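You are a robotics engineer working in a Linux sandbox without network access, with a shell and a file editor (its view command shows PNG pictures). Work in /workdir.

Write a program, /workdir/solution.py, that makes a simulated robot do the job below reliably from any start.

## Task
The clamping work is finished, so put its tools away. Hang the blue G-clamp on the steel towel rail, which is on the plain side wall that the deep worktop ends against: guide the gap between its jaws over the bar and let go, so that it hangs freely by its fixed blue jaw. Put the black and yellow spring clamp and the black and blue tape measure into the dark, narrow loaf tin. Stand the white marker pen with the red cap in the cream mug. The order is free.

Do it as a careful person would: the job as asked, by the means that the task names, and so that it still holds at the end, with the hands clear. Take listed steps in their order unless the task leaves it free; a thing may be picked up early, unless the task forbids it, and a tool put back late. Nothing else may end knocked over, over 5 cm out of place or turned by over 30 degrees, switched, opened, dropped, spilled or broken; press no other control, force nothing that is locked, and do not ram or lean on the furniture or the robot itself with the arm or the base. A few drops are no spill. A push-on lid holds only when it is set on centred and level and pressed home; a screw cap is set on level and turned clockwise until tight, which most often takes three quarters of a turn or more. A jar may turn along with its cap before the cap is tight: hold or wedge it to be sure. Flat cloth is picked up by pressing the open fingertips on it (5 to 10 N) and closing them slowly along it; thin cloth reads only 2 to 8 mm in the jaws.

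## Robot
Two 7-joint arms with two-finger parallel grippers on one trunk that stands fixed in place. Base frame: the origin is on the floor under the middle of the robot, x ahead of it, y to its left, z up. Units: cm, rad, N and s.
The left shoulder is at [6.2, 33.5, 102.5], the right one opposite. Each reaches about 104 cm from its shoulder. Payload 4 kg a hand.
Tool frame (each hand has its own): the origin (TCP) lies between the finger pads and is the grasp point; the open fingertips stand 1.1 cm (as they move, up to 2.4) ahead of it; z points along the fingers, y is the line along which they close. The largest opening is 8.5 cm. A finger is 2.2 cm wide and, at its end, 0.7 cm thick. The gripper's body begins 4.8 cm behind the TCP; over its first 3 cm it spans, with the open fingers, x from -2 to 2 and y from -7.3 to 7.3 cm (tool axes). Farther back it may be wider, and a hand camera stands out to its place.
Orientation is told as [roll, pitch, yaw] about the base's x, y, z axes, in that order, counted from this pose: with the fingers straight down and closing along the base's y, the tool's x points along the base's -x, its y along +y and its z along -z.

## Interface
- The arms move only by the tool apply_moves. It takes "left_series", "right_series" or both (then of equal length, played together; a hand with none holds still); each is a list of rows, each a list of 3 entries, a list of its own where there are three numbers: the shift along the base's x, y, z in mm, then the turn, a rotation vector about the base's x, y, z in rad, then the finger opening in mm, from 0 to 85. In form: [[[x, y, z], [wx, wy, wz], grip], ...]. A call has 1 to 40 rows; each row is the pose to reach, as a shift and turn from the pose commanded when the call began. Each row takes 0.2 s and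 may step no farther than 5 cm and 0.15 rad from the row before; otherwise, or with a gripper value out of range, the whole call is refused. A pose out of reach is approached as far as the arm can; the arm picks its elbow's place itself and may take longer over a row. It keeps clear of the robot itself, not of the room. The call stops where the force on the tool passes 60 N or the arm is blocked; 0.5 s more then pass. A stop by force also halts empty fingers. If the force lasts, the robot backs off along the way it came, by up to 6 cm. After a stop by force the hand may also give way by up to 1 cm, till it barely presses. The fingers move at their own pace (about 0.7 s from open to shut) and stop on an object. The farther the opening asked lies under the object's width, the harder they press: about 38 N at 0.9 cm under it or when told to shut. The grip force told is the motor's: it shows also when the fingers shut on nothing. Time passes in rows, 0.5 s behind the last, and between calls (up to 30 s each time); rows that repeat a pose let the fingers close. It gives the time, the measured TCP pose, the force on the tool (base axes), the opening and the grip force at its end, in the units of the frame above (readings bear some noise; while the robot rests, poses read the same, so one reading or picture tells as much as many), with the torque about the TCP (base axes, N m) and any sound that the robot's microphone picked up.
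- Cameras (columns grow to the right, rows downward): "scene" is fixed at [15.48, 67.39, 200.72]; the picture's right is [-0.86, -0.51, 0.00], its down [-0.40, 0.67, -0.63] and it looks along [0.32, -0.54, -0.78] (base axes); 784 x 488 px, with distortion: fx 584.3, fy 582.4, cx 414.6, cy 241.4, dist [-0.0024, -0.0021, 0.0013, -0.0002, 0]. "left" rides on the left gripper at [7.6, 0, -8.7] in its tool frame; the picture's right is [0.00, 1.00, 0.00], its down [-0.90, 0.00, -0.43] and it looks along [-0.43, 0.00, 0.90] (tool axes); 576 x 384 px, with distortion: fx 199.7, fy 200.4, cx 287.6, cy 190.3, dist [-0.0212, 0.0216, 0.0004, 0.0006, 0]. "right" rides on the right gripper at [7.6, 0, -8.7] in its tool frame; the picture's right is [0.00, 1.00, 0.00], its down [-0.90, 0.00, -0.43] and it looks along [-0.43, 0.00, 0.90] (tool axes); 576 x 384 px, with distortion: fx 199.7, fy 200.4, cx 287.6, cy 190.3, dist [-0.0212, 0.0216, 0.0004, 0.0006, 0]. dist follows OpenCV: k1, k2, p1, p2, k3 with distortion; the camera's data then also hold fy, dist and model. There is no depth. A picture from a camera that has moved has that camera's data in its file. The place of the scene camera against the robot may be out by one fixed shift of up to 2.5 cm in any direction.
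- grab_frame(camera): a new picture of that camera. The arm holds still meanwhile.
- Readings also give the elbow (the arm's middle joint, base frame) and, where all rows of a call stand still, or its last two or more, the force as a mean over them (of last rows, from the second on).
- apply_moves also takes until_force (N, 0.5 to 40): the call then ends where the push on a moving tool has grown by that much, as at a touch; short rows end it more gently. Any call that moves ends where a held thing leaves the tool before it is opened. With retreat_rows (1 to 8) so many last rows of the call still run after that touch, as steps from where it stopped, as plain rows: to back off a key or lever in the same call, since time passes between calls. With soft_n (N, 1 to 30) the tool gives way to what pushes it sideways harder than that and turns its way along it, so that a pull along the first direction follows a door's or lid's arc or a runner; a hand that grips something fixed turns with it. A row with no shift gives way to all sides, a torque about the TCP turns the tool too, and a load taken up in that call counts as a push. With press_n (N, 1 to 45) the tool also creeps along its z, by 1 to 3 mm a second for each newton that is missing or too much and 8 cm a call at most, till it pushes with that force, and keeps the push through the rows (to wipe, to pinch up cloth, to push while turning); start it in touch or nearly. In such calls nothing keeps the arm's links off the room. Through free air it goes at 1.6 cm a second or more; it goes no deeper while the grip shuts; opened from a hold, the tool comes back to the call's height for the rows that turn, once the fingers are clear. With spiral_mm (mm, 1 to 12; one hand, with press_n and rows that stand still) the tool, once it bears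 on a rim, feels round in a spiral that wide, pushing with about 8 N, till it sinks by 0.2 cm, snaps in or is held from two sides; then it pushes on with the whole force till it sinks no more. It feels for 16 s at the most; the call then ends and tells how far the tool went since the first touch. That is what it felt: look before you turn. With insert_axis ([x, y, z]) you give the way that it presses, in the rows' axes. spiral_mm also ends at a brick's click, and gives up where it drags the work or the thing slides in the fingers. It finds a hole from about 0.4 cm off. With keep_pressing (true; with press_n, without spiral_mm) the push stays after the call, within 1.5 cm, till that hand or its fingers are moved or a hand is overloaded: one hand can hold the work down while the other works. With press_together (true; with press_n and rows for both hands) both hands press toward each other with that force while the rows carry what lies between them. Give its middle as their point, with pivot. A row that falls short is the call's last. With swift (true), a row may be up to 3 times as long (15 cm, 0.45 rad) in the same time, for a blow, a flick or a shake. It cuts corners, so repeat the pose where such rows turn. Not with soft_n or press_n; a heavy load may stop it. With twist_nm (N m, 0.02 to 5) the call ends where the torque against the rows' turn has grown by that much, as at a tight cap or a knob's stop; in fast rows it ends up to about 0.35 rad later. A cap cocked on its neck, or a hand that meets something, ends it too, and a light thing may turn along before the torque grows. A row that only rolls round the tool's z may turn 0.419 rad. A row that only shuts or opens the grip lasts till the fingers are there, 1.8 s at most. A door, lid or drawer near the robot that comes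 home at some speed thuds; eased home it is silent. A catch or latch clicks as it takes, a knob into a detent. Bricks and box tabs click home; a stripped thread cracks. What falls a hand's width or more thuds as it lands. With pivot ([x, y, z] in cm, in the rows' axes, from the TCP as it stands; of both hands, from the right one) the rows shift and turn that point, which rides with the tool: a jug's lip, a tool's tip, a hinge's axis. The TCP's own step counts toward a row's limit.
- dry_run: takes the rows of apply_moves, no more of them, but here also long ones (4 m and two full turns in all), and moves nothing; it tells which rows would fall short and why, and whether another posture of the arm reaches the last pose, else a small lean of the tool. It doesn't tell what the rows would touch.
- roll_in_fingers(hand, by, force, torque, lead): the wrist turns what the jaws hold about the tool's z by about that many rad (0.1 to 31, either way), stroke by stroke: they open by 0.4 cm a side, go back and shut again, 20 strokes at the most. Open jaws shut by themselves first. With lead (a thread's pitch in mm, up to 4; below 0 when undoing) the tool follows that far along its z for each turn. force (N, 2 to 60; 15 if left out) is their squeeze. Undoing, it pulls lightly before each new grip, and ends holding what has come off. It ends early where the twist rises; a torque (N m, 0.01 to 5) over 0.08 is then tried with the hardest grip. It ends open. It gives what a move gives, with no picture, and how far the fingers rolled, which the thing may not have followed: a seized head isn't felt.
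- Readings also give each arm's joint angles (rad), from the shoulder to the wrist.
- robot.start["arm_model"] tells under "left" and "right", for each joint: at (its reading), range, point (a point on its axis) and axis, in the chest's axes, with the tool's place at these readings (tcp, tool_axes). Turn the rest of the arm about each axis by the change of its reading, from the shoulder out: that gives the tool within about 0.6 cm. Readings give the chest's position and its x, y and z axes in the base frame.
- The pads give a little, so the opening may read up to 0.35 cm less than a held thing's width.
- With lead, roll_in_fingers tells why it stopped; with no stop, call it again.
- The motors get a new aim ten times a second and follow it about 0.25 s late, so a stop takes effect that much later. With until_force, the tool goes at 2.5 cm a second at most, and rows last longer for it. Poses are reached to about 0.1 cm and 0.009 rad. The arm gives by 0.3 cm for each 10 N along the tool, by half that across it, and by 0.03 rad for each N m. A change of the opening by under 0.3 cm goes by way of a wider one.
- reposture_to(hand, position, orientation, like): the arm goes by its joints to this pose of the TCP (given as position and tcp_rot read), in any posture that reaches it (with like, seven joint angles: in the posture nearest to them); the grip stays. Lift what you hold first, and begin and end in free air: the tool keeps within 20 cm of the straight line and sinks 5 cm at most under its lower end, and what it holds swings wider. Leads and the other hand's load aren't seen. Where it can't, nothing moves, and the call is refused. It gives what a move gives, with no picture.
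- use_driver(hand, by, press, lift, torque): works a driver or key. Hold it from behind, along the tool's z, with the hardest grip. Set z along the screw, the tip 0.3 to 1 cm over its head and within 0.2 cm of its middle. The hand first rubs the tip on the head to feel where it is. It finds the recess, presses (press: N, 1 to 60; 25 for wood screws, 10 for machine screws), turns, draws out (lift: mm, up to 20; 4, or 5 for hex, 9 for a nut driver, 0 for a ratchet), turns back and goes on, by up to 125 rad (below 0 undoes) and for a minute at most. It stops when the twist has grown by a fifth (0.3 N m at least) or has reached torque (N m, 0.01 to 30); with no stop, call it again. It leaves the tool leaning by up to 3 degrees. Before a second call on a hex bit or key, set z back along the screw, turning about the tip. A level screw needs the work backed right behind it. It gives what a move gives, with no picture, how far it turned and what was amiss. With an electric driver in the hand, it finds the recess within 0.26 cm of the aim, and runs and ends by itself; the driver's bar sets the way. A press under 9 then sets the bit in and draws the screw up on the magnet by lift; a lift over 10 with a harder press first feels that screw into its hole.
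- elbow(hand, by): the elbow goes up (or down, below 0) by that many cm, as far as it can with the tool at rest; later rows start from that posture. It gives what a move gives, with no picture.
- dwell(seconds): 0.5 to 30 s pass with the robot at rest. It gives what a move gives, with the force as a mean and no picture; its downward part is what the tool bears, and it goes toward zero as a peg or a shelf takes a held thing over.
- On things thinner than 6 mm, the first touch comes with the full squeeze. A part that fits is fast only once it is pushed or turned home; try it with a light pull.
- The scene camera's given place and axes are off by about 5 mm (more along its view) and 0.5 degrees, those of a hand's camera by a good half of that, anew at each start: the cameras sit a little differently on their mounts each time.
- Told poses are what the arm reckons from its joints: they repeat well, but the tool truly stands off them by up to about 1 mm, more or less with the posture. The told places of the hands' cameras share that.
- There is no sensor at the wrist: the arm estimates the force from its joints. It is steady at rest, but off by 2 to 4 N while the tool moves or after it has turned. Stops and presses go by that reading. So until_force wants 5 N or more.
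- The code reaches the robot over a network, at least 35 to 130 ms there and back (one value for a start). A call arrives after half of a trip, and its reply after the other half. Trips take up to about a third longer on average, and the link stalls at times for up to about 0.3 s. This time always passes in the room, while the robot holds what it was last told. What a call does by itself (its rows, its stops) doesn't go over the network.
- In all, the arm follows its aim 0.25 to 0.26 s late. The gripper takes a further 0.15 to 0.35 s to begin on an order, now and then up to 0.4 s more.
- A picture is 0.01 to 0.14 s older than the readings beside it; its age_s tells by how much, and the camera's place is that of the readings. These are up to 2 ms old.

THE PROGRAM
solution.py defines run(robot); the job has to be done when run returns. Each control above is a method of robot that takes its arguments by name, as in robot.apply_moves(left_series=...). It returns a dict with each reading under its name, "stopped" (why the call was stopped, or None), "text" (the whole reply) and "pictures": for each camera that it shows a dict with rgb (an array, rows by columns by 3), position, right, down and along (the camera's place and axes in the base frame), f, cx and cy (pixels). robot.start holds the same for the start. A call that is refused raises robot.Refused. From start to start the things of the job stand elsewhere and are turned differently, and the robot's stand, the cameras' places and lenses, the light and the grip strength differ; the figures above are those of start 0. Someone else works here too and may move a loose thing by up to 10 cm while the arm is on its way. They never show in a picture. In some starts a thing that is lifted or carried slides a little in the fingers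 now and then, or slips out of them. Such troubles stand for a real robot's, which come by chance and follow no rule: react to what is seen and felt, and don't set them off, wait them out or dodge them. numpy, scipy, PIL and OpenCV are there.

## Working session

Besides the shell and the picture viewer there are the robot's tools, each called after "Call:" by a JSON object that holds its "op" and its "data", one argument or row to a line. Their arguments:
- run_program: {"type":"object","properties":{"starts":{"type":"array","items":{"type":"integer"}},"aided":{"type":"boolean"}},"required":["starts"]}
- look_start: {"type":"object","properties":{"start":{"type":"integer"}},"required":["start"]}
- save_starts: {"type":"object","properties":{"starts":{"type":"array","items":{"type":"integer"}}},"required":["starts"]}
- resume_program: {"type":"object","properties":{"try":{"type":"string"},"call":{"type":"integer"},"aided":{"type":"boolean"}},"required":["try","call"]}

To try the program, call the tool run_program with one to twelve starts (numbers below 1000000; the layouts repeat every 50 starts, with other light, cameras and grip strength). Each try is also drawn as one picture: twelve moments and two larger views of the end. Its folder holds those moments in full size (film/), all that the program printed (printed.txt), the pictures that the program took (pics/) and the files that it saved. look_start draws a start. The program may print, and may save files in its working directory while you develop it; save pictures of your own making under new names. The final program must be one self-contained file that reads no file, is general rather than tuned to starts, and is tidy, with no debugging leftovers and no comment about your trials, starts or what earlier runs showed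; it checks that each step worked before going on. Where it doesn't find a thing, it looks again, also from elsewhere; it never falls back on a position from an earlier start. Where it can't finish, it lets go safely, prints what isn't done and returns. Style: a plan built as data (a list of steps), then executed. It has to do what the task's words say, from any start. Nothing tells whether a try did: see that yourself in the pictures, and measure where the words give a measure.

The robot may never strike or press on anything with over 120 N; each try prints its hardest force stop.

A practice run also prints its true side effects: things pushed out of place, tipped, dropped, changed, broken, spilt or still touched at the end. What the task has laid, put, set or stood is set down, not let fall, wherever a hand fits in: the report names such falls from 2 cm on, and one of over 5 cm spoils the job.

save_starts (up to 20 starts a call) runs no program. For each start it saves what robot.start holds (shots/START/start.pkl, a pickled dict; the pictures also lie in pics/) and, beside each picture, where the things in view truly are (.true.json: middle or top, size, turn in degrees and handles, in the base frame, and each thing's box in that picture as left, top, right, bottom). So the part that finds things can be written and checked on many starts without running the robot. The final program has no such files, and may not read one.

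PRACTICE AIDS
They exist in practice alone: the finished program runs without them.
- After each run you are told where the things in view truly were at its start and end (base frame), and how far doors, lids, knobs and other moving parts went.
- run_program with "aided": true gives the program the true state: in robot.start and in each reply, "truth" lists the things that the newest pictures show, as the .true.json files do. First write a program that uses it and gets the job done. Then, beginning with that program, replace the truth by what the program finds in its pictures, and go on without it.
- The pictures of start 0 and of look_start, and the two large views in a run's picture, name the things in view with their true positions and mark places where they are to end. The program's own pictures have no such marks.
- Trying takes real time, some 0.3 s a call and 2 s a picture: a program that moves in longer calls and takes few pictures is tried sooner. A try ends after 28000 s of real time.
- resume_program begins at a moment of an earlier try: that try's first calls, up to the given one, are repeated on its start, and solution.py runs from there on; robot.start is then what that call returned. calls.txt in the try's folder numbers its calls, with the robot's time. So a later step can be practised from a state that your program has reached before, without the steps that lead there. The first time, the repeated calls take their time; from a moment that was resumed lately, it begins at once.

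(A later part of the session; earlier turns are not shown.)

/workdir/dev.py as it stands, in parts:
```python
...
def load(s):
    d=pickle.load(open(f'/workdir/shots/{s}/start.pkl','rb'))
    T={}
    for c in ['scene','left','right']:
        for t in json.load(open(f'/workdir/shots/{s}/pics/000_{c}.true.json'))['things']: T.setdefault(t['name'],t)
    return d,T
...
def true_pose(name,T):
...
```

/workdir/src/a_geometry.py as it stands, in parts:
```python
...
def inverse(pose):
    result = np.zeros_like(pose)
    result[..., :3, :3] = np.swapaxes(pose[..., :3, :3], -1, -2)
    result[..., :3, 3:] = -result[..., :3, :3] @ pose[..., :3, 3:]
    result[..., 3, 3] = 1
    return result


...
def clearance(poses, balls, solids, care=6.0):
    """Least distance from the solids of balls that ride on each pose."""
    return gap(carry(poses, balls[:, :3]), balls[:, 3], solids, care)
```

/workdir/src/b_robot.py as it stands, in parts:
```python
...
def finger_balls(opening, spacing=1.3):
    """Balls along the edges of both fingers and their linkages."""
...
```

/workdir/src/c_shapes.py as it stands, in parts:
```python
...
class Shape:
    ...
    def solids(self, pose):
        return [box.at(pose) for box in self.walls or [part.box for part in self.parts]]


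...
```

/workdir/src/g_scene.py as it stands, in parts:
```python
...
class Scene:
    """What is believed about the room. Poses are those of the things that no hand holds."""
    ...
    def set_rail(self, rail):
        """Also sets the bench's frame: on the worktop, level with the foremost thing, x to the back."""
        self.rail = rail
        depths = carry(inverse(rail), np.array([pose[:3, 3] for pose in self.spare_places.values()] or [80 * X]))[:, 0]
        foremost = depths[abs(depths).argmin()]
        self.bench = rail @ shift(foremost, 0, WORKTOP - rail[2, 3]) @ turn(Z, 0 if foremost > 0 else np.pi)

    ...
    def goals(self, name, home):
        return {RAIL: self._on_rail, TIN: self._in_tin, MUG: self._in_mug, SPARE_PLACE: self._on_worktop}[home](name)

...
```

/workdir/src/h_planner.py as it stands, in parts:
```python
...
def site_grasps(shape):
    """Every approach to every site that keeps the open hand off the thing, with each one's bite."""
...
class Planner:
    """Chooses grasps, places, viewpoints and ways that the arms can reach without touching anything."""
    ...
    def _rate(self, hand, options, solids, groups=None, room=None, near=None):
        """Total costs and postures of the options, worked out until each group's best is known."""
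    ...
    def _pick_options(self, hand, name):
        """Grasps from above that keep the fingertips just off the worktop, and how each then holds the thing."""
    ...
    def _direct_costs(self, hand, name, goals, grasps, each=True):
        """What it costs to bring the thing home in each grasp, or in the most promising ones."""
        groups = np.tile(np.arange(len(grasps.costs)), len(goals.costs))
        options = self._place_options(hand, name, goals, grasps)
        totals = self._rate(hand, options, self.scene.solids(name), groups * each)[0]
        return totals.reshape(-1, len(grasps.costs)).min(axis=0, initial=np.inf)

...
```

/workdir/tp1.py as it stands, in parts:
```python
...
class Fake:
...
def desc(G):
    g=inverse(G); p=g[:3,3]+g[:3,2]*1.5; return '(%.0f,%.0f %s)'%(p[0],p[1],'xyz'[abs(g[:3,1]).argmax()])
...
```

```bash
        options = self._place_options(hand, name, self.scene.goals(name, home), self._present_grasp(hand))
        return self._best(hand, options, self.scene.solids(name))

    def handover(self, giver, home, limit=np.inf):
        """Strokes of giver and taker, and the thing's pose in the taker's tool, if that costs under the limit."""
        name, taker, grasp = self.rig.loads[giver].name, other(giver), self._present_grasp(giver)
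        shape, grasps = SHAPES[name], self.site_grasps[name][0]
        costs = self._passing_costs(name, grasp, self._onward_costs(taker, name, home))[0]
        room = self.scene.room() + [self.scene.no_fly()]
        for index in np.argsort(costs)[:min(6, (costs < limit).sum())]:
            places = self.random.uniform([38, -12, 114], [60, 12, 130], (2500, 3))
            poses = shift(places) @ spin(Rotation.random(len(places), self.random).as_rotvec())
            pair = Grasps(np.array([grasp.tools[0], grasps.tools[index]]), np.array([grasp.widths[0], grasps.widths[index]]), None)
            totals = pair.strain(shape, poses).sum(axis=1)
            keys = {giver: poses[:, None] @ pair.tools[0] @ shift(np.array([[0], [-8]]) * Z),
                    taker: poses[:, None] @ pair.tools[1] @ shift(np.array([[-8], [0]]) * Z)}
            for hand, arm in self.rig.arms.items():
                wrists = arm.wrists(keys[hand])
                totals += 0.06 * np.maximum(15 - wrists[:, 0, 1] * np.sign(arm.shoulder[1]), 0)
                totals[(arm.slack(wrists).min(axis=1) < 4) | (wrists[:, 0, 2] < WORKTOP + 20)] = np.inf
            chosen, postures = np.argsort(totals)[:min(200, np.isfinite(totals).sum())], {}
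            for hand in HANDS:
                if len(chosen):
                    costs_of_hand, postures[hand] = self._postures(hand, keys[hand][chosen], room)
                    totals[chosen] += costs_of_hand
            for i in np.argsort(totals[chosen])[:min(20, np.isfinite(totals[chosen]).sum())]:
                strokes = []
                for hand, opening in zip((giver, taker), pair.openings):
                    beside = Cluster(self.rig.arms[other(hand)].balls(postures[other(hand)][i]) + [0, 0, 0, 4])
                    series = keys[hand][chosen[i]]
                    posture = self._traced(hand, series, postures[hand][i], room + [beside])
                    if posture is not None and clearance(series, hand_balls(opening), room + [beside]).min() > 2:
                        strokes.append(Stroke(hand, series, posture, opening, costs[index], index))
                if len(strokes) == 2:
                    return strokes[0], strokes[1], inverse(pair.tools[1])
        return None

    def viewpoint(self, hand, points, distance, direction, near=None, count=3000):
        """A pose from which the hand's camera sees the points, from about the given distance and direction."""
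        arm, middle, burden = self.rig.arms[hand], points.mean(axis=0), self.rig.burden(hand)
        usual = (near.keys[0] if near else self.rig.tool(hand))
        vectors = self.random.normal(size=(count, 3)) * self.random.uniform(0, 1.3, (count, 1))
        spots = unit(self.random.uniform([-0.6, -0.65, 1], [0.6, 0.15, 1], (count, 3)))
        reach = self.random.uniform(0.9, 1.3, count)
        tools = spin(vectors) @ shift(-usual[:3, 3]) @ usual
        tools[:, :3, 3] = middle - np.einsum("nij,nj->ni", tools[:, :3, :3], carry(CAMERA_IN_TOOL, spots * distance * reach[:, None]))
        cameras = tools @ CAMERA_IN_TOOL
        rays = unit(carry(inverse(cameras), points))
        seen = (abs(rays[..., 0]) < 1.25 * rays[..., 2]) & (abs(rays[..., 1]) < 0.85 * rays[..., 2])
        for *centre, radius in carry_balls(inverse(CAMERA_IN_TOOL), burden):
            if np.linalg.norm(centre) > radius + 2:
                seen &= rays @ centre < np.sqrt(np.dot(centre, centre) - radius ** 2)
        askew = np.arccos(np.clip(unit(cameras[:, :3, 3] - middle) @ unit(direction), -1, 1))
        costs = 4 * (1 - seen.mean(axis=1)) + 1.5 * askew + reach + 0.25 * np.linalg.norm(vectors, axis=1)
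        solids = self.scene.solids() + [self.scene.no_fly()]
        costs[(seen.mean(axis=1) < 0.6) | (arm.slack(arm.wrists(tools)) < 3)
              | (clearance(tools, burden, self._surroundings(hand) + solids) < 3)] = np.inf
        options = Options(costs, np.full(count, self.rig.opening(hand)), lambda batch: tools[batch, None])
        return self._best(hand, options, solids, near=near.posture if near else None)

    def route(self, hand, goal):
        """Postures from the present one to the goal, between which the joints can go straight."""
        arm, start, burden = self.rig.arms[hand], self.rig.joints(hand), self.rig.burden(hand)
        solids = self.scene.room() + self.scene.solids() + [self.rig.cluster(other(hand))]

        def room(q):
            places, _, poses = arm.chain(q)
            return np.minimum(gap(arm.links(places), arm.RADII, solids) - 1,
                              clearance(poses, burden, solids + [self.scene.no_fly(), self._mount(hand)]))

        ends = np.array([start, goal])
        tight = room(ends)[:, None] - 0.3

        def passable(a, b):
            way = np.linspace(a, b, 3 + int(abs(b - a).sum() / 0.08))
            return (room(way) > np.minimum((tight + 8 * cdist(ends, way, "chebyshev")).min(axis=0), 3.0)).all()

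        if passable(start, goal):
            return ends
        samples = start + (goal - start) * self.random.uniform(-0.2, 1.2, (900, 1)).clip(0, 1)
        samples += self.random.normal(size=samples.shape) * self.random.uniform(0.05, 0.9, (len(samples), 1))
        nodes = np.vstack([ends, samples[(arm.margin(samples) > 0.15) & (room(samples) > 3)][:200]])
        lengths, checked = cdist(nodes, nodes) + 0.3, set()
        for _ in range(400):
            before, path = dijkstra(lengths, indices=0, return_predecessors=True)[1], [1]
            while path[0] > 0:
                path.insert(0, before[path[0]])
            if path[0] < 0:
                break
            for edge in set(zip(path, path[1:])) - checked:
                if not passable(*nodes[list(edge)]):
                    lengths[edge] = lengths[edge[::-1]] = 0
                    break
                checked.add(edge)
            else:
                return nodes[path]
        raise Setback(f"no free way was found for the {hand} arm")
E
python - <<'E'
s=open('/workdir/src/a_geometry.py').read()
s=s.replace('''# ---------------------------------------------------------------- geometry
''','''def other(hand):
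    return HANDS[1 - HANDS.index(hand)]


# ---------------------------------------------------------------- geometry
''')
open('/workdir/src/a_geometry.py','w').write(s)
import re
for f in ('d_vision','g_scene'):
    s=open(f'/workdir/src/{f}.py').read()
    s=s.replace("for other, pose in others:","for neighbour, pose in others:").replace("self.draw(pose, other)","self.draw(pose, neighbour)").replace("not in other.colours","not in neighbour.colours")
    s=s.replace("[(SHAPES[other], pose) for other, pose in self.poses.items() if other != name]","[(SHAPES[each], pose) for each, pose in self.poses.items() if each != name]")
    open(f'/workdir/src/{f}.py','w').write(s)
E
cat > tp1.py <<'E'
from lib import *
class Fake:
    Refused=RuntimeError
    def __init__(s,d): s.start=d
def setq(rig,h,q,w=None):
    P=rig.arms[h].chain(q)[2]; rig.readings[h+'_joint angles']=q; rig.readings[h+'_position']=P[:3,3]
    rig.readings[h+'_tcp_rot']=Rotation.from_matrix((P@FINGERS_DOWN)[:3,:3]).as_euler('xyz')
    if w is not None: rig.readings[h+'_gripper_width']=w
def lean(P): return int(round(np.degrees(np.arccos(np.clip(-P[2,2],-1,1)))))
def desc(G):
    g=inverse(G); p=g[:3,3]+g[:3,2]*1.5; return '(%.0f,%.0f %s)'%(p[0],p[1],'xyz'[abs(g[:3,1]).argmax()])
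def trial(s,jit=0,seed=0,only=None):
    d,T=load(s); rig=Rig(Fake(d)); sc=Scene(); rng=np.random.default_rng(seed)
    sc.poses={n:true_pose(n,T) for n in SHAPES if true_pose(n,T) is not None}
    if MUG not in sc.poses: sc.poses[MUG]=sc.poses[TIN]@shift(-25,-8,0) if (sc.poses[TIN]@shift(-25,0,0))[1,3]>sc.poses[TIN][1,3] else sc.poses[TIN]@shift(25,8,0)
    sc.spare_places=dict(sc.poses); sc.set_rail(true_pose('towel rail',T)); pl=Planner(rig,sc); out=[]
    def go(st):
        o=other(st.hand)
        r=pl.route(st.hand,st.posture); setq(rig,st.hand,st.posture); return len(r)-2
    for h in HANDS: go(pl.parked[h])
    for n,home in ((G_CLAMP,RAIL),(SPRING_CLAMP,TIN),(TAPE,TIN),(MARKER,MUG)):
        if only and n not in only: continue
        t0=time.time(); txt=n[:2]+':'
        try:
            st,G=pl.pick(n,home); h=st.hand; v=go(st)
            txt+='%s%s l%d r%d c%.1f'%(h[0].upper(),desc(G),lean(st.keys[2]),np.degrees(abs(np.arcsin(st.keys[2][2,1]))),st.cost)
            rig.loads[h]=Load(n,G); setq(rig,h,st.posture,round(st.opening-2,1)); del sc.poses[n]
            for k in range(3):
                st=pl.place(h,home); lim=st.cost if st else np.inf
                ho=pl.handover(h,home,lim) if lim>HANDOVER_COST+1.5 and k<2 else None
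                if not ho: break
                v+=go(ho[0]); setq(rig,other(h),rig.joints(other(h)),ho[1].opening); v+=go(ho[1]); del rig.loads[h]; setq(rig,h,rig.arms[h].follow(ho[0].posture,ho[0].keys[1])[0]); g=h; h=other(h)
                rig.loads[h]=Load(n,ho[2]); setq(rig,h,rig.arms[h].follow(ho[1].posture,ho[1].keys[1])[0],ho[1].opening-2); v+=go(pl.parked[g]); txt+=' >%s%s'%(h[0].upper(),desc(ho[2]))
            if st is None: raise Setback('no place')
            v+=go(st); P=st.keys[3]@rig.loads[h].pose; sc.poses[n]=P; sc.homes[n]=home; del rig.loads[h]
            txt+=' put l%d c%.1f'%(lean(st.keys[3]),st.cost)+(' z%.1f'%(P[2,3]-90) if home==TIN else '')
            if home==TIN: sc.poses[n]=flat(P[0,3],P[1,3],yaw_of(P),90.4)@SHAPES[n].rests[0]
            v+=go(pl.parked[h]); txt+=' v%d'%v
        except Setback as e: txt+=' FAIL '+str(e); rig.loads.clear(); [setq(rig,h,pl.parked[h].posture) for h in HANDS]
        out.append(txt+' %.0fs'%(time.time()-t0))
    print(s,*out,sep=' | ',flush=True)
if __name__=='__main__':
    for s in map(int,sys.argv[1:]): trial(s)
E
python tp1.py 29 0 2 7
```

```text
29 | G-:L(4,4 y) l15 r0 c5.5 >R(-4,-0 x) FAIL no free way was found for the right arm 8s | sp:R(-2,-3 y) l8 r7 c3.4 put l27 c2.6 z3.2 v2 8s | ta:L(0,0 y) l0 r0 c1.6 put l24 c1.2 z3.9 v0 5s | ma:L(5,0 y) l15 r0 c1.3 put l75 c0.3 v2 1s
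0 | G-:R(2,4 y) l15 r0 c5.2 >L(-3,1 z) put l84 c1.0 v3 3s | sp:L(-5,-3 y) l8 r7 c4.2 put l38 c2.7 z3.2 v2 2s | ta:L(-0,-0 y) l15 r0 c2.3 put l35 c1.5 z4.7 v2 3s | ma:L(5,-0 y) l16 r15 c2.2 put l90 c0.5 v2 1s
2 | G-:R(-4,-0 x) l30 r0 c5.4 >L(4,3 z) put l99 c1.8 v4 2s | sp:L(-2,-3 y) l16 r15 c5.2 put l42 c3.5 z4.0 v2 6s | ta:L(0,0 y) l30 r0 c2.3 put l41 c2.0 z4.7 v2 5s | ma:L(5,-0 y) l8 r7 c1.6 put l90 c0.5 v2 1s
7 | G-:L(-4,0 x) l15 r0 c4.0 put l88 c2.6 v4 4s | sp:L(-2,3 y) l8 r7 c3.8 put l27 c2.7 z3.2 v3 7s | ta:L(0,0 y) l15 r0 c1.9 put l3 c1.0 z4.2 v1 2s | ma:L(-5,-0 y) l15 r0 c4.2 put l61 c2.4 v2 1s/workdir/tp1.py:35: UserWarning: Gimbal lock detected. Setting third angle to zero since it is not possible to uniquely determine all angles.
  v+=go(st); P=st.keys[3]@rig.loads[h].pose; sc.poses[n]=P; sc.homes[n]=home; del rig.loads[h]
```

```bash
cd /workdir && wc -l src/*.py && cat > tp2.py <<'E'
from tp1 import *
import warnings; warnings.simplefilter('ignore')
d,T=load(29); rig=Rig(Fake(d)); sc=Scene()
sc.poses={n:true_pose(n,T) for n in SHAPES}; sc.spare_places=dict(sc.poses); sc.set_rail(true_pose('towel rail',T)); pl=Planner(rig,sc)
for n,(g,b) in pl.site_grasps.items():
    from collections import Counter
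    print(n,len(b),dict(Counter(desc(inverse(t)) for t in g.tools)))
g=pl.site_grasps[G_CLAMP][0]; goals=sc.goals(G_CLAMP,RAIL)
c=pl._direct_costs('right',G_CLAMP,goals,g)
for t,k in zip(g.tools,c):
    if np.isfinite(k) and abs(t[2,1])<.5 and t[2,2]<0: print(desc(inverse(t)),t[:3,2],t[:3,0],'%.1f'%k)
o,h=pl._pick_options('right',G_CLAMP); c,_=pl._rate('right',o,sc.solids(G_CLAMP),np.arange(len(o.costs)))
print(np.isfinite(o.costs).sum(),np.isfinite(c).sum())
for i in np.argsort(c)[:8]: print(desc(inverse(h.tools[i])),h.tools[i][:3,2],'%.1f %.1f'%(o.costs[i],c[i]))
n=SPRING_CLAMP; goals=sc.goals(n,TIN); print(len(goals.costs),np.sort(goals.costs)[:10])
o,h=pl._pick_options('left',n); c,_=pl._rate('left',o,sc.solids(n),np.arange(len(o.costs)))
for i in np.argsort(c)[:6]: print(desc(inverse(h.tools[i])),h.tools[i][:3,2],'%.1f %.1f'%(o.costs[i],c[i]))
for j in np.argsort(goals.costs)[:3]:
    P=goals.ways[j,-1]; print((inverse(sc.poses[TIN])@P)[:3].round(2).tolist())
    for i in np.argsort(c)[:4]: print('   ',clearance(P@h.tools[i],finger_balls(3.5),sc.solids(n)),end='')
E
python tp2.py
```

```text
  179 src/a_geometry.py
  153 src/b_robot.py
  147 src/c_shapes.py
  223 src/d_vision.py
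   80 src/e_rail.py
  110 src/f_rig.py
  128 src/g_scene.py
  341 src/h_planner.py
 1361 total
G-clamp 186 {'(1,4 y)': 20, '(0,4 y)': 12, '(2,4 y)': 24, '(3,4 y)': 4, '(4,4 y)': 28, '(5,4 y)': 4, '(-4,0 x)': 16, '(-4,-0 x)': 4, '(-3,3 x)': 12, '(-3,2 z)': 6, '(-4,2 z)': 1, '(-4,1 z)': 2, '(-3,1 z)': 14, '(0,3 z)': 10, '(1,3 z)': 8, '(3,4 z)': 2, '(3,3 z)': 12, '(4,3 z)': 7}
spring clamp 172 {'(-2,-3 y)': 34, '(-5,-3 y)': 26, '(-5,-4 y)': 10, '(-2,3 y)': 34, '(-5,3 y)': 26, '(-5,4 y)': 10, '(1,0 y)': 15, '(1,-0 y)': 13, '(0,-0 y)': 4}
tape measure 142 {'(0,0 y)': 12, '(1,0 y)': 12, '(-0,-0 y)': 8, '(-1,-0 y)': 14, '(0,0 x)': 2, '(0,-0 x)': 10, '(0,-1 x)': 14, '(-0,0 x)': 8, '(-0,1 x)': 14, '(1,0 z)': 6, '(1,1 z)': 2, '(0,1 z)': 6, '(-0,1 z)': 4, '(-1,1 z)': 2, '(-1,0 z)': 6, '(-1,-0 z)': 4, '(-1,-1 z)': 2, '(-0,-1 z)': 6, '(0,-1 z)': 4, '(1,-1 z)': 2, '(1,-0 z)': 4}
marker pen 120 {'(5,0 y)': 16, '(5,-0 y)': 24, '(4,-0 y)': 25, '(4,0 y)': 15, '(-5,-0 y)': 16, '(-5,0 y)': 24}
234 198
(-4,0 x) [ 0. -0. -1.] 0.0 0.2
(-4,0 x) [ 0.   -0.26 -0.97] 0.1 0.3
(1,4 y) [ 0.26  0.   -0.97] 0.1 0.4
(1,4 y) [ 0.  0. -1.] 0.1 0.4
(1,4 y) [-0.26 -0.   -0.97] 0.1 0.5
(0,4 y) [ 0.5   0.   -0.87] 0.2 0.5
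(-4,0 x) [ 0. -0. -1.] 0.0 0.6
(-3,3 x) [-0. -0. -1.] 0.3 0.6
2578 [0.22 0.22 0.22 0.22 0.34 0.34 0.34 0.34 0.46 0.46]
(-2,-3 y) [ 0.  0. -1.] 0.1 0.4
(-2,-3 y) [ 0.25  0.06 -0.97] 0.1 0.4
(-2,-3 y) [ 0.  0. -1.] 0.3 0.6
(-2,-3 y) [ 0.  0. -1.] 0.3 0.6
(-2,-3 y) [-0.25 -0.06 -0.97] 0.1 0.7
(-2,-3 y) [ 0.  0. -1.] 0.1 0.8
[[1.0, 0.0, 0.0, 2.4], [0.0, 1.0, 0.0, 0.0], [0.0, 0.0, 1.0, 1.5]]
    -0.7155592208358134    -0.7196222952454692    -0.6951974470747528    -0.6951974470747506[[-1.0, -0.0, 0.0, 2.4], [0.0, -1.0, 0.0, 0.0], [0.0, 0.0, 1.0, 1.5]]
    -0.7155592208358208    -0.7196222952454688    -0.6951974470747596    -0.6951974470747573[[-1.0, -0.0, 0.0, -2.4], [0.0, -1.0, 0.0, 0.0], [0.0, 0.0, 1.0, 1.5]]
    -0.7155592208358206    -0.7196222952454691    -0.6951974470747598    -0.6951974470747575
```

```bash
cd /workdir; ls; wc -l src/*.py; cat src/a_geometry.py src/b_robot.py
```

```text
dev.py
e1.py
e2.py
e3.py
lib.py
mont.py
pics
runs
shots
solution.py
src
start0
stats.py
stats2.py
study.py
tab.py
tp1.py
tp2.py
tr1.py
tv1.py
tv2.py
tv3.py
tv4.py
view
xlib.py
  179 src/a_geometry.py
  153 src/b_robot.py
  147 src/c_shapes.py
  223 src/d_vision.py
   80 src/e_rail.py
  110 src/f_rig.py
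  128 src/g_scene.py
  341 src/h_planner.py
 1361 total
"""Puts the clamping tools away: G-clamp on the towel rail, spring clamp and
tape measure in the loaf tin, marker pen in the mug.

Lengths are in cm, angles in rad. A pose is a 4 x 4 matrix in the base frame.
"""
from dataclasses import dataclass, field

import cv2
import numpy as np
from scipy.optimize import minimize
from scipy.sparse.csgraph import dijkstra
from scipy.spatial.distance import cdist
from scipy.spatial.transform import Rotation

HANDS = ("left", "right")
WORKTOP = 90.0
X, Y, Z = np.eye(3)
FINGERS_DOWN = np.diag([-1.0, 1.0, -1.0, 1.0])


class Setback(Exception):
    """A step did not work out; the message says what was seen or felt."""


def other(hand):
    return HANDS[1 - HANDS.index(hand)]


# ---------------------------------------------------------------- geometry

def unit(v):
    v = np.asarray(v, float)
    return v / (np.linalg.norm(v, axis=-1, keepdims=True) + 1e-12)


def wrap(angle):
    return (angle + np.pi) % (2 * np.pi) - np.pi


def ramp(value, low, high):
    return np.clip((value - low) / (high - low), 0, 1)


def shift(*offset):
    """Translation by (x, y, z), or by each vector of an array."""
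    offset = np.asarray(offset[0] if len(offset) == 1 else offset, float)
    pose = np.tile(np.eye(4), offset.shape[:-1] + (1, 1))
    pose[..., :3, 3] = offset
    return pose


def turn(axis, angle):
    """Rotation about a unit axis by an angle, or by each angle of an array."""
    cross = np.zeros((4, 4))
    cross[:3, :3] = np.cross(np.eye(3), axis)
    angle = np.asarray(angle, float)[..., None, None]
    return np.eye(4) + np.sin(angle) * cross + (1 - np.cos(angle)) * (cross @ cross)


def spin(vectors):
    """Rotation by each rotation vector of an array."""
    pose = shift(np.zeros_like(vectors))
    pose[:, :3, :3] = Rotation.from_rotvec(vectors).as_matrix()
    return pose


def flat(x, y, yaw, z=WORKTOP):
    return shift(x, y, z) @ turn(Z, yaw)


def facing(place, direction, side=X):
    """Pose at a place whose z points along a direction and whose x is nearest to side."""
    forward = unit(direction)
    across = unit(np.cross(forward, side))
    pose = shift(place)
    pose[..., :3, :3] = np.stack([np.cross(across, forward), across, forward], axis=-1)
    return pose


def inverse(pose):
    result = np.zeros_like(pose)
    result[..., :3, :3] = np.swapaxes(pose[..., :3, :3], -1, -2)
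    result[..., :3, 3:] = -result[..., :3, :3] @ pose[..., :3, 3:]
    result[..., 3, 3] = 1
    return result


def carry(pose, points):
    """Points given in a pose's frame, as seen from outside it."""
    return points @ np.swapaxes(pose[..., :3, :3], -1, -2) + pose[..., None, :3, 3]


def yaw_of(pose):
    return np.arctan2(pose[1, 0], pose[0, 0])


def twist(start, end):
    """Shift and rotation vector that lead from one pose to another."""
    rotation = end[..., :3, :3] @ np.swapaxes(start[..., :3, :3], -1, -2)
    vector = Rotation.from_matrix(rotation.reshape(-1, 3, 3)).as_rotvec()
    return end[..., :3, 3] - start[..., :3, 3], vector.reshape(rotation.shape[:-1])


def apart(a, b):
    """Distance and angle between two poses."""
    offset, vector = twist(a, b)
    return np.linalg.norm(offset, axis=-1), np.linalg.norm(vector, axis=-1)


def between(start, end, step, angle_step):
    """Evenly spaced poses after start, up to and including end."""
    offset, vector = twist(start, end)
    count = int(max(1, np.ceil(np.linalg.norm(offset) / step), np.ceil(np.linalg.norm(vector) / angle_step)))
    share = np.arange(1, count + 1)[:, None] / count
    return shift(start[:3, 3] + share * offset) @ spin(share * vector) @ shift(-start[:3, 3]) @ start


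def combinations(*choices):
    """One array per list of choices, together covering every combination."""
    return [grid.ravel() for grid in np.meshgrid(*choices, indexing="ij")]


def beads(points, radius, spacing):
    """Balls (x, y, z, radius) strung along a polyline."""
    points = np.asarray(points, float)
    run = np.r_[0, np.cumsum(np.linalg.norm(np.diff(points, axis=0), axis=1))]
    places = np.linspace(0, run[-1], int(np.ceil(run[-1] / spacing)) + 1)
    columns = [np.interp(places, run, column) for column in points.T]
    return np.stack(columns + [np.full(len(places), radius)], axis=1)


@dataclass
class Box:
    """A solid box, or a cylinder along its x if it is round."""
    pose: np.ndarray
    half: tuple
    round: bool = False

    def distance(self, points):
        x, y, z = np.moveaxis(abs((points - self.pose[:3, 3]) @ self.pose[:3, :3]), -1, 0)
        if self.round:
            y, z = np.sqrt(y * y + z * z), -99.0
        x, y, z = x - self.half[0], y - self.half[1], z - self.half[2]
        outside = np.sqrt(np.maximum(x, 0) ** 2 + np.maximum(y, 0) ** 2 + np.maximum(z, 0) ** 2)
        return outside + np.minimum(np.maximum(np.maximum(x, y), z), 0)

    def at(self, pose):
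        return Box(pose @ self.pose, self.half, self.round)


@dataclass
class Cluster:
    """A solid made of balls (x, y, z, radius)."""
    balls: np.ndarray

    def distance(self, points):
        return (cdist(points.reshape(-1, 3), self.balls[:, :3]) - self.balls[:, 3]).min(axis=1).reshape(points.shape[:-1])


def carry_balls(pose, balls):
    return np.c_[carry(pose, balls[:, :3]), balls[:, 3]]


def gap(centres, radii, solids, care=6.0):
    """Least distance of each set of balls from the solids, as far as it is under care."""
    sets = centres.reshape((-1,) + centres.shape[-2:])
    middles = sets.mean(axis=1)
    spans = (np.linalg.norm(sets - middles[:, None], axis=-1) + radii).max(axis=1)
    least = np.full(len(sets), care)
    for solid in solids:
        near = solid.distance(middles) - spans < least
        if near.any():
            least[near] = np.minimum(least[near], (solid.distance(sets[near]) - radii).min(axis=-1))
    return least.reshape(centres.shape[:-2])


def clearance(poses, balls, solids, care=6.0):
    """Least distance from the solids of balls that ride on each pose."""
    return gap(carry(poses, balls[:, :3]), balls[:, 3], solids, care)


# ------------------------------------------------------- the robot's shape

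CAMERA_IN_TOOL = np.array([[0, -0.903, -0.43, 7.6], [1, 0, 0, 0], [0, -0.43, 0.903, -8.7], [0, 0, 0, 1]])
HAND_BODY = np.array([
    [0, 1.2, -6.6, 1.9], [0, -1.2, -6.6, 1.9], [0, 1.9, -8.6, 2.3], [0, -1.9, -8.6, 2.3],
    [0, 0, -12.3, 4.3], [0, 0, -16, 4.0], [0, 0, -20, 4.0], [0, 0, -24.5, 4.4],
    [8.1, 0, -10, 2.5], [-4.3, 0, -10.3, 2.8],
    [6, -3.3, -15.3, 2.4], [6, 0, -15.3, 2.4], [6, 3.3, -15.3, 2.4]])
TRUNK = [Box(shift(4.5, 0, 71), (13, 47, 3)), Box(shift(-4, 0, 112), (3, 3, 40)), Box(shift(-3, 0, 155), (7, 13, 9))]
WIDE_OPEN = 8.5


def fingertip(opening):
    """How far the fingertips stand ahead of the TCP; the linkage swings them forward as it shuts."""
    return np.sqrt(5.75 ** 2 - (opening / 2 - 0.57) ** 2) - 3.3


def finger_joints(opening):
    """Places (y, z) of one finger's tip, knuckle and crank."""
    tip, inner = fingertip(opening), opening / 2
    swing = np.arctan2(tip + 3.3, inner - 0.57) - 0.99
    return np.array([[inner, tip], [inner + 2.5, tip - 5.1], [3.06 + 3.17 * np.cos(swing), 3.17 * np.sin(swing) - 8.35]])


def finger_balls(opening, spacing=1.3):
    """Balls along the edges of both fingers and their linkages."""
    tip, knuckle, crank = finger_joints(opening)
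    outlines = [(1.1, 0.0, [tip - [0, 3.7], tip]),
                (1.1, 0.0, [tip + [0.7, 0], tip + [0.7, -0.3]]),
                (0.6, 0.55, [tip + [0.8, -1.2], tip + [0.8, -4.0]]),
                (1.1, 0.65, [tip + [1.3, -4.5], knuckle]),
                (1.3, 0.7, [knuckle, crank])]
    return np.vstack([beads([[sx * half, sy * y, z] for y, z in line], radius, spacing)
                      for half, radius, line in outlines for sx in (-1, 1) for sy in (-1, 1)])


def hand_balls(opening):
    """A few generous balls around the whole hand."""
    tip, knuckle, crank = finger_joints(opening)
    line = [tip + [0.4, -0.8], tip + [0.8, -3.8], knuckle - [0.5, 0], crank]
    return np.vstack([beads([[0, side * y, z] for y, z in line], 1.4, 1.9) for side in (-1, 1)] + [HAND_BODY])


def hand_outline(opening):
    """Balls that fill what the hand can hide from a camera."""
    return np.vstack([finger_balls(opening, 0.6) * [0.55, 1, 1, 0.55] + [0, 0, 0, 0.55], HAND_BODY])


class Arm:
    """Kinematics of one arm; every method works on whole arrays of postures or poses."""

    SWIVELS = np.radians(np.arange(-90, 91, 15))
    LINKS = [(1, 3, 0.2, 6.0), (1, 3, 0.4, 5.5), (1, 3, 0.6, 5.5), (1, 3, 0.8, 6.0), (1, 3, 1.0, 7.0),
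             (3, 5, 0.25, 6.0), (3, 5, 0.5, 5.0), (3, 5, 0.75, 5.0), (3, 5, 1.0, 6.0)]
    RADII = np.array([link[3] for link in LINKS])

    def __init__(self, model, chest):
        self.points = np.array(model["point"] + [model["tcp"]], float)
        self.axes = unit(model["axis"])
        self.low, self.high = np.array(model["range"]).T
        tool = np.array(model["tool_axes"]).T
        for i, angle in enumerate(model["at"]):
            back = turn(self.axes[i], -angle)[:3, :3]
            self.points[i + 1:] = (self.points[i + 1:] - self.points[i]) @ back.T + self.points[i]
            self.axes[i + 1:] = self.axes[i + 1:] @ back.T
            tool = back @ tool
        self.points += chest
        self.tool = Rotation.from_matrix(tool).as_matrix()
        self.shoulder = np.r_[self.points[0, :2], self.points[1, 2]]
        self.upper, self.fore, self.hand = np.diff(self.points[[1, 3, 5, 7], 2])
        self.sense = np.sign(self.axes.sum(axis=1))

    def chain(self, q):
        """Joint places, joint axes and tool pose."""
        rotation = np.broadcast_to(np.eye(3), q.shape[:-1] + (3, 3))
        places, axes = [np.broadcast_to(self.points[0], q.shape[:-1] + (3,))], []
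        for i in range(7):
            axes.append(rotation @ self.axes[i])
            rotation = rotation @ turn(self.axes[i], q[..., i])[..., :3, :3]
            places.append(places[-1] + rotation @ (self.points[i + 1] - self.points[i]))
        pose = shift(places[-1])
        pose[..., :3, :3] = rotation @ self.tool
        return np.stack(places, axis=-2), np.stack(axes, axis=-2), pose

    def links(self, places):
        """Centres of the balls that cover the arm from shoulder to wrist."""
        return np.stack([(1 - share) * places[..., a, :] + share * places[..., b, :]
                         for a, b, share, _ in self.LINKS], axis=-2)

    def balls(self, q):
        """Balls that fill the arm from its mount to its wrist."""
        places = self.chain(q)[0]
        return beads([places[1] - 28 * Z, places[1], places[3], places[5]], 5.6, 5.0)

    def wrists(self, poses):
        return poses[..., :3, 3] - self.hand * poses[..., :3, 2]

    def slack(self, wrists):
        """How far each wrist is from being too far from, or too near to, the shoulder."""
        span = np.linalg.norm(wrists - self.shoulder, axis=-1)
        return np.minimum(self.upper + self.fore - span, span - 25.0)

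    def eased(self, poses):
        """The poses, leant outward just enough to be within easy reach."""
        axes = unit(np.cross(poses[:, :3, 3] - self.shoulder, Z))
        poses = poses.copy()
        for _ in range(5):
            lean = spin(0.06 * axes * (self.slack(self.wrists(poses)) < 2.5)[:, None])
            poses[:, :3, :3] = lean[:, :3, :3] @ poses[:, :3, :3]
        return poses

    def margin(self, q):
        """Least angle left to a joint's end."""
        return np.minimum(q - self.low, self.high - q).min(axis=-1)

    def postures(self, poses):
        """Approximate postures for each pose: every elbow swivel, shoulder flip and wrist flip."""
        poses = poses[:, None]
        line = self.wrists(poses) - self.shoulder
        span = np.linalg.norm(line, axis=-1, keepdims=True)
        line = line / span
        rise = np.arccos(np.clip((self.upper ** 2 + span ** 2 - self.fore ** 2) / (2 * self.upper * span), -1, 1))
        bend = np.arccos(np.clip((span ** 2 - self.upper ** 2 - self.fore ** 2) / (2 * self.upper * self.fore), -1, 1))
        side = unit(np.cross(line, Z))
        out = np.cos(self.SWIVELS)[:, None] * np.cross(side, line) + np.sin(self.SWIVELS)[:, None] * side
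        upper, hinge = np.cos(rise) * line + np.sin(rise) * out, np.cross(out, line)
        shoulder = np.stack([np.cross(hinge, upper), hinge, upper], axis=-1)
        forearm = shoulder @ turn(Y, bend[..., 0])[..., :3, :3]
        wrist = np.swapaxes(forearm, -1, -2) @ poses[..., :3, :3] @ self.tool.T
        bend = np.broadcast_to(bend, upper.shape[:-1] + (1,))
        branches = [np.concatenate([self._euler(shoulder, a), bend, self._euler(wrist, b)], axis=-1)
                    for a in (1, -1) for b in (1, -1)]
        return wrap(np.concatenate(branches, axis=1) * self.sense)

    @staticmethod
    def _euler(m, sign):
        return np.stack([np.arctan2(sign * m[..., 1, 2], sign * m[..., 0, 2]),
                         sign * np.arccos(np.clip(m[..., 2, 2], -1, 1)),
                         np.arctan2(sign * m[..., 2, 1], -sign * m[..., 2, 0])], axis=-1)

    def follow(self, q, poses, rounds=4):
        """The postures nearest to q that reach the poses, and whether they do."""
        for _ in range(rounds):
            places, axes, pose = self.chain(q)
            offset, vector = twist(pose, poses)
            jacobian = np.concatenate([np.cross(axes, places[..., 7:, :] - places[..., :7, :]) / 30, axes], axis=-1)
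            error = np.concatenate([offset / 30, vector], axis=-1)[..., None]
            normal = np.swapaxes(jacobian, -1, -2) @ jacobian + 1e-3 * np.eye(6)
            q = q + np.clip((jacobian @ np.linalg.solve(normal, error))[..., 0], -0.4, 0.4)
        distance, angle = apart(self.chain(q)[2], poses)
        return q, (distance < 0.25) & (angle < 0.02)
```

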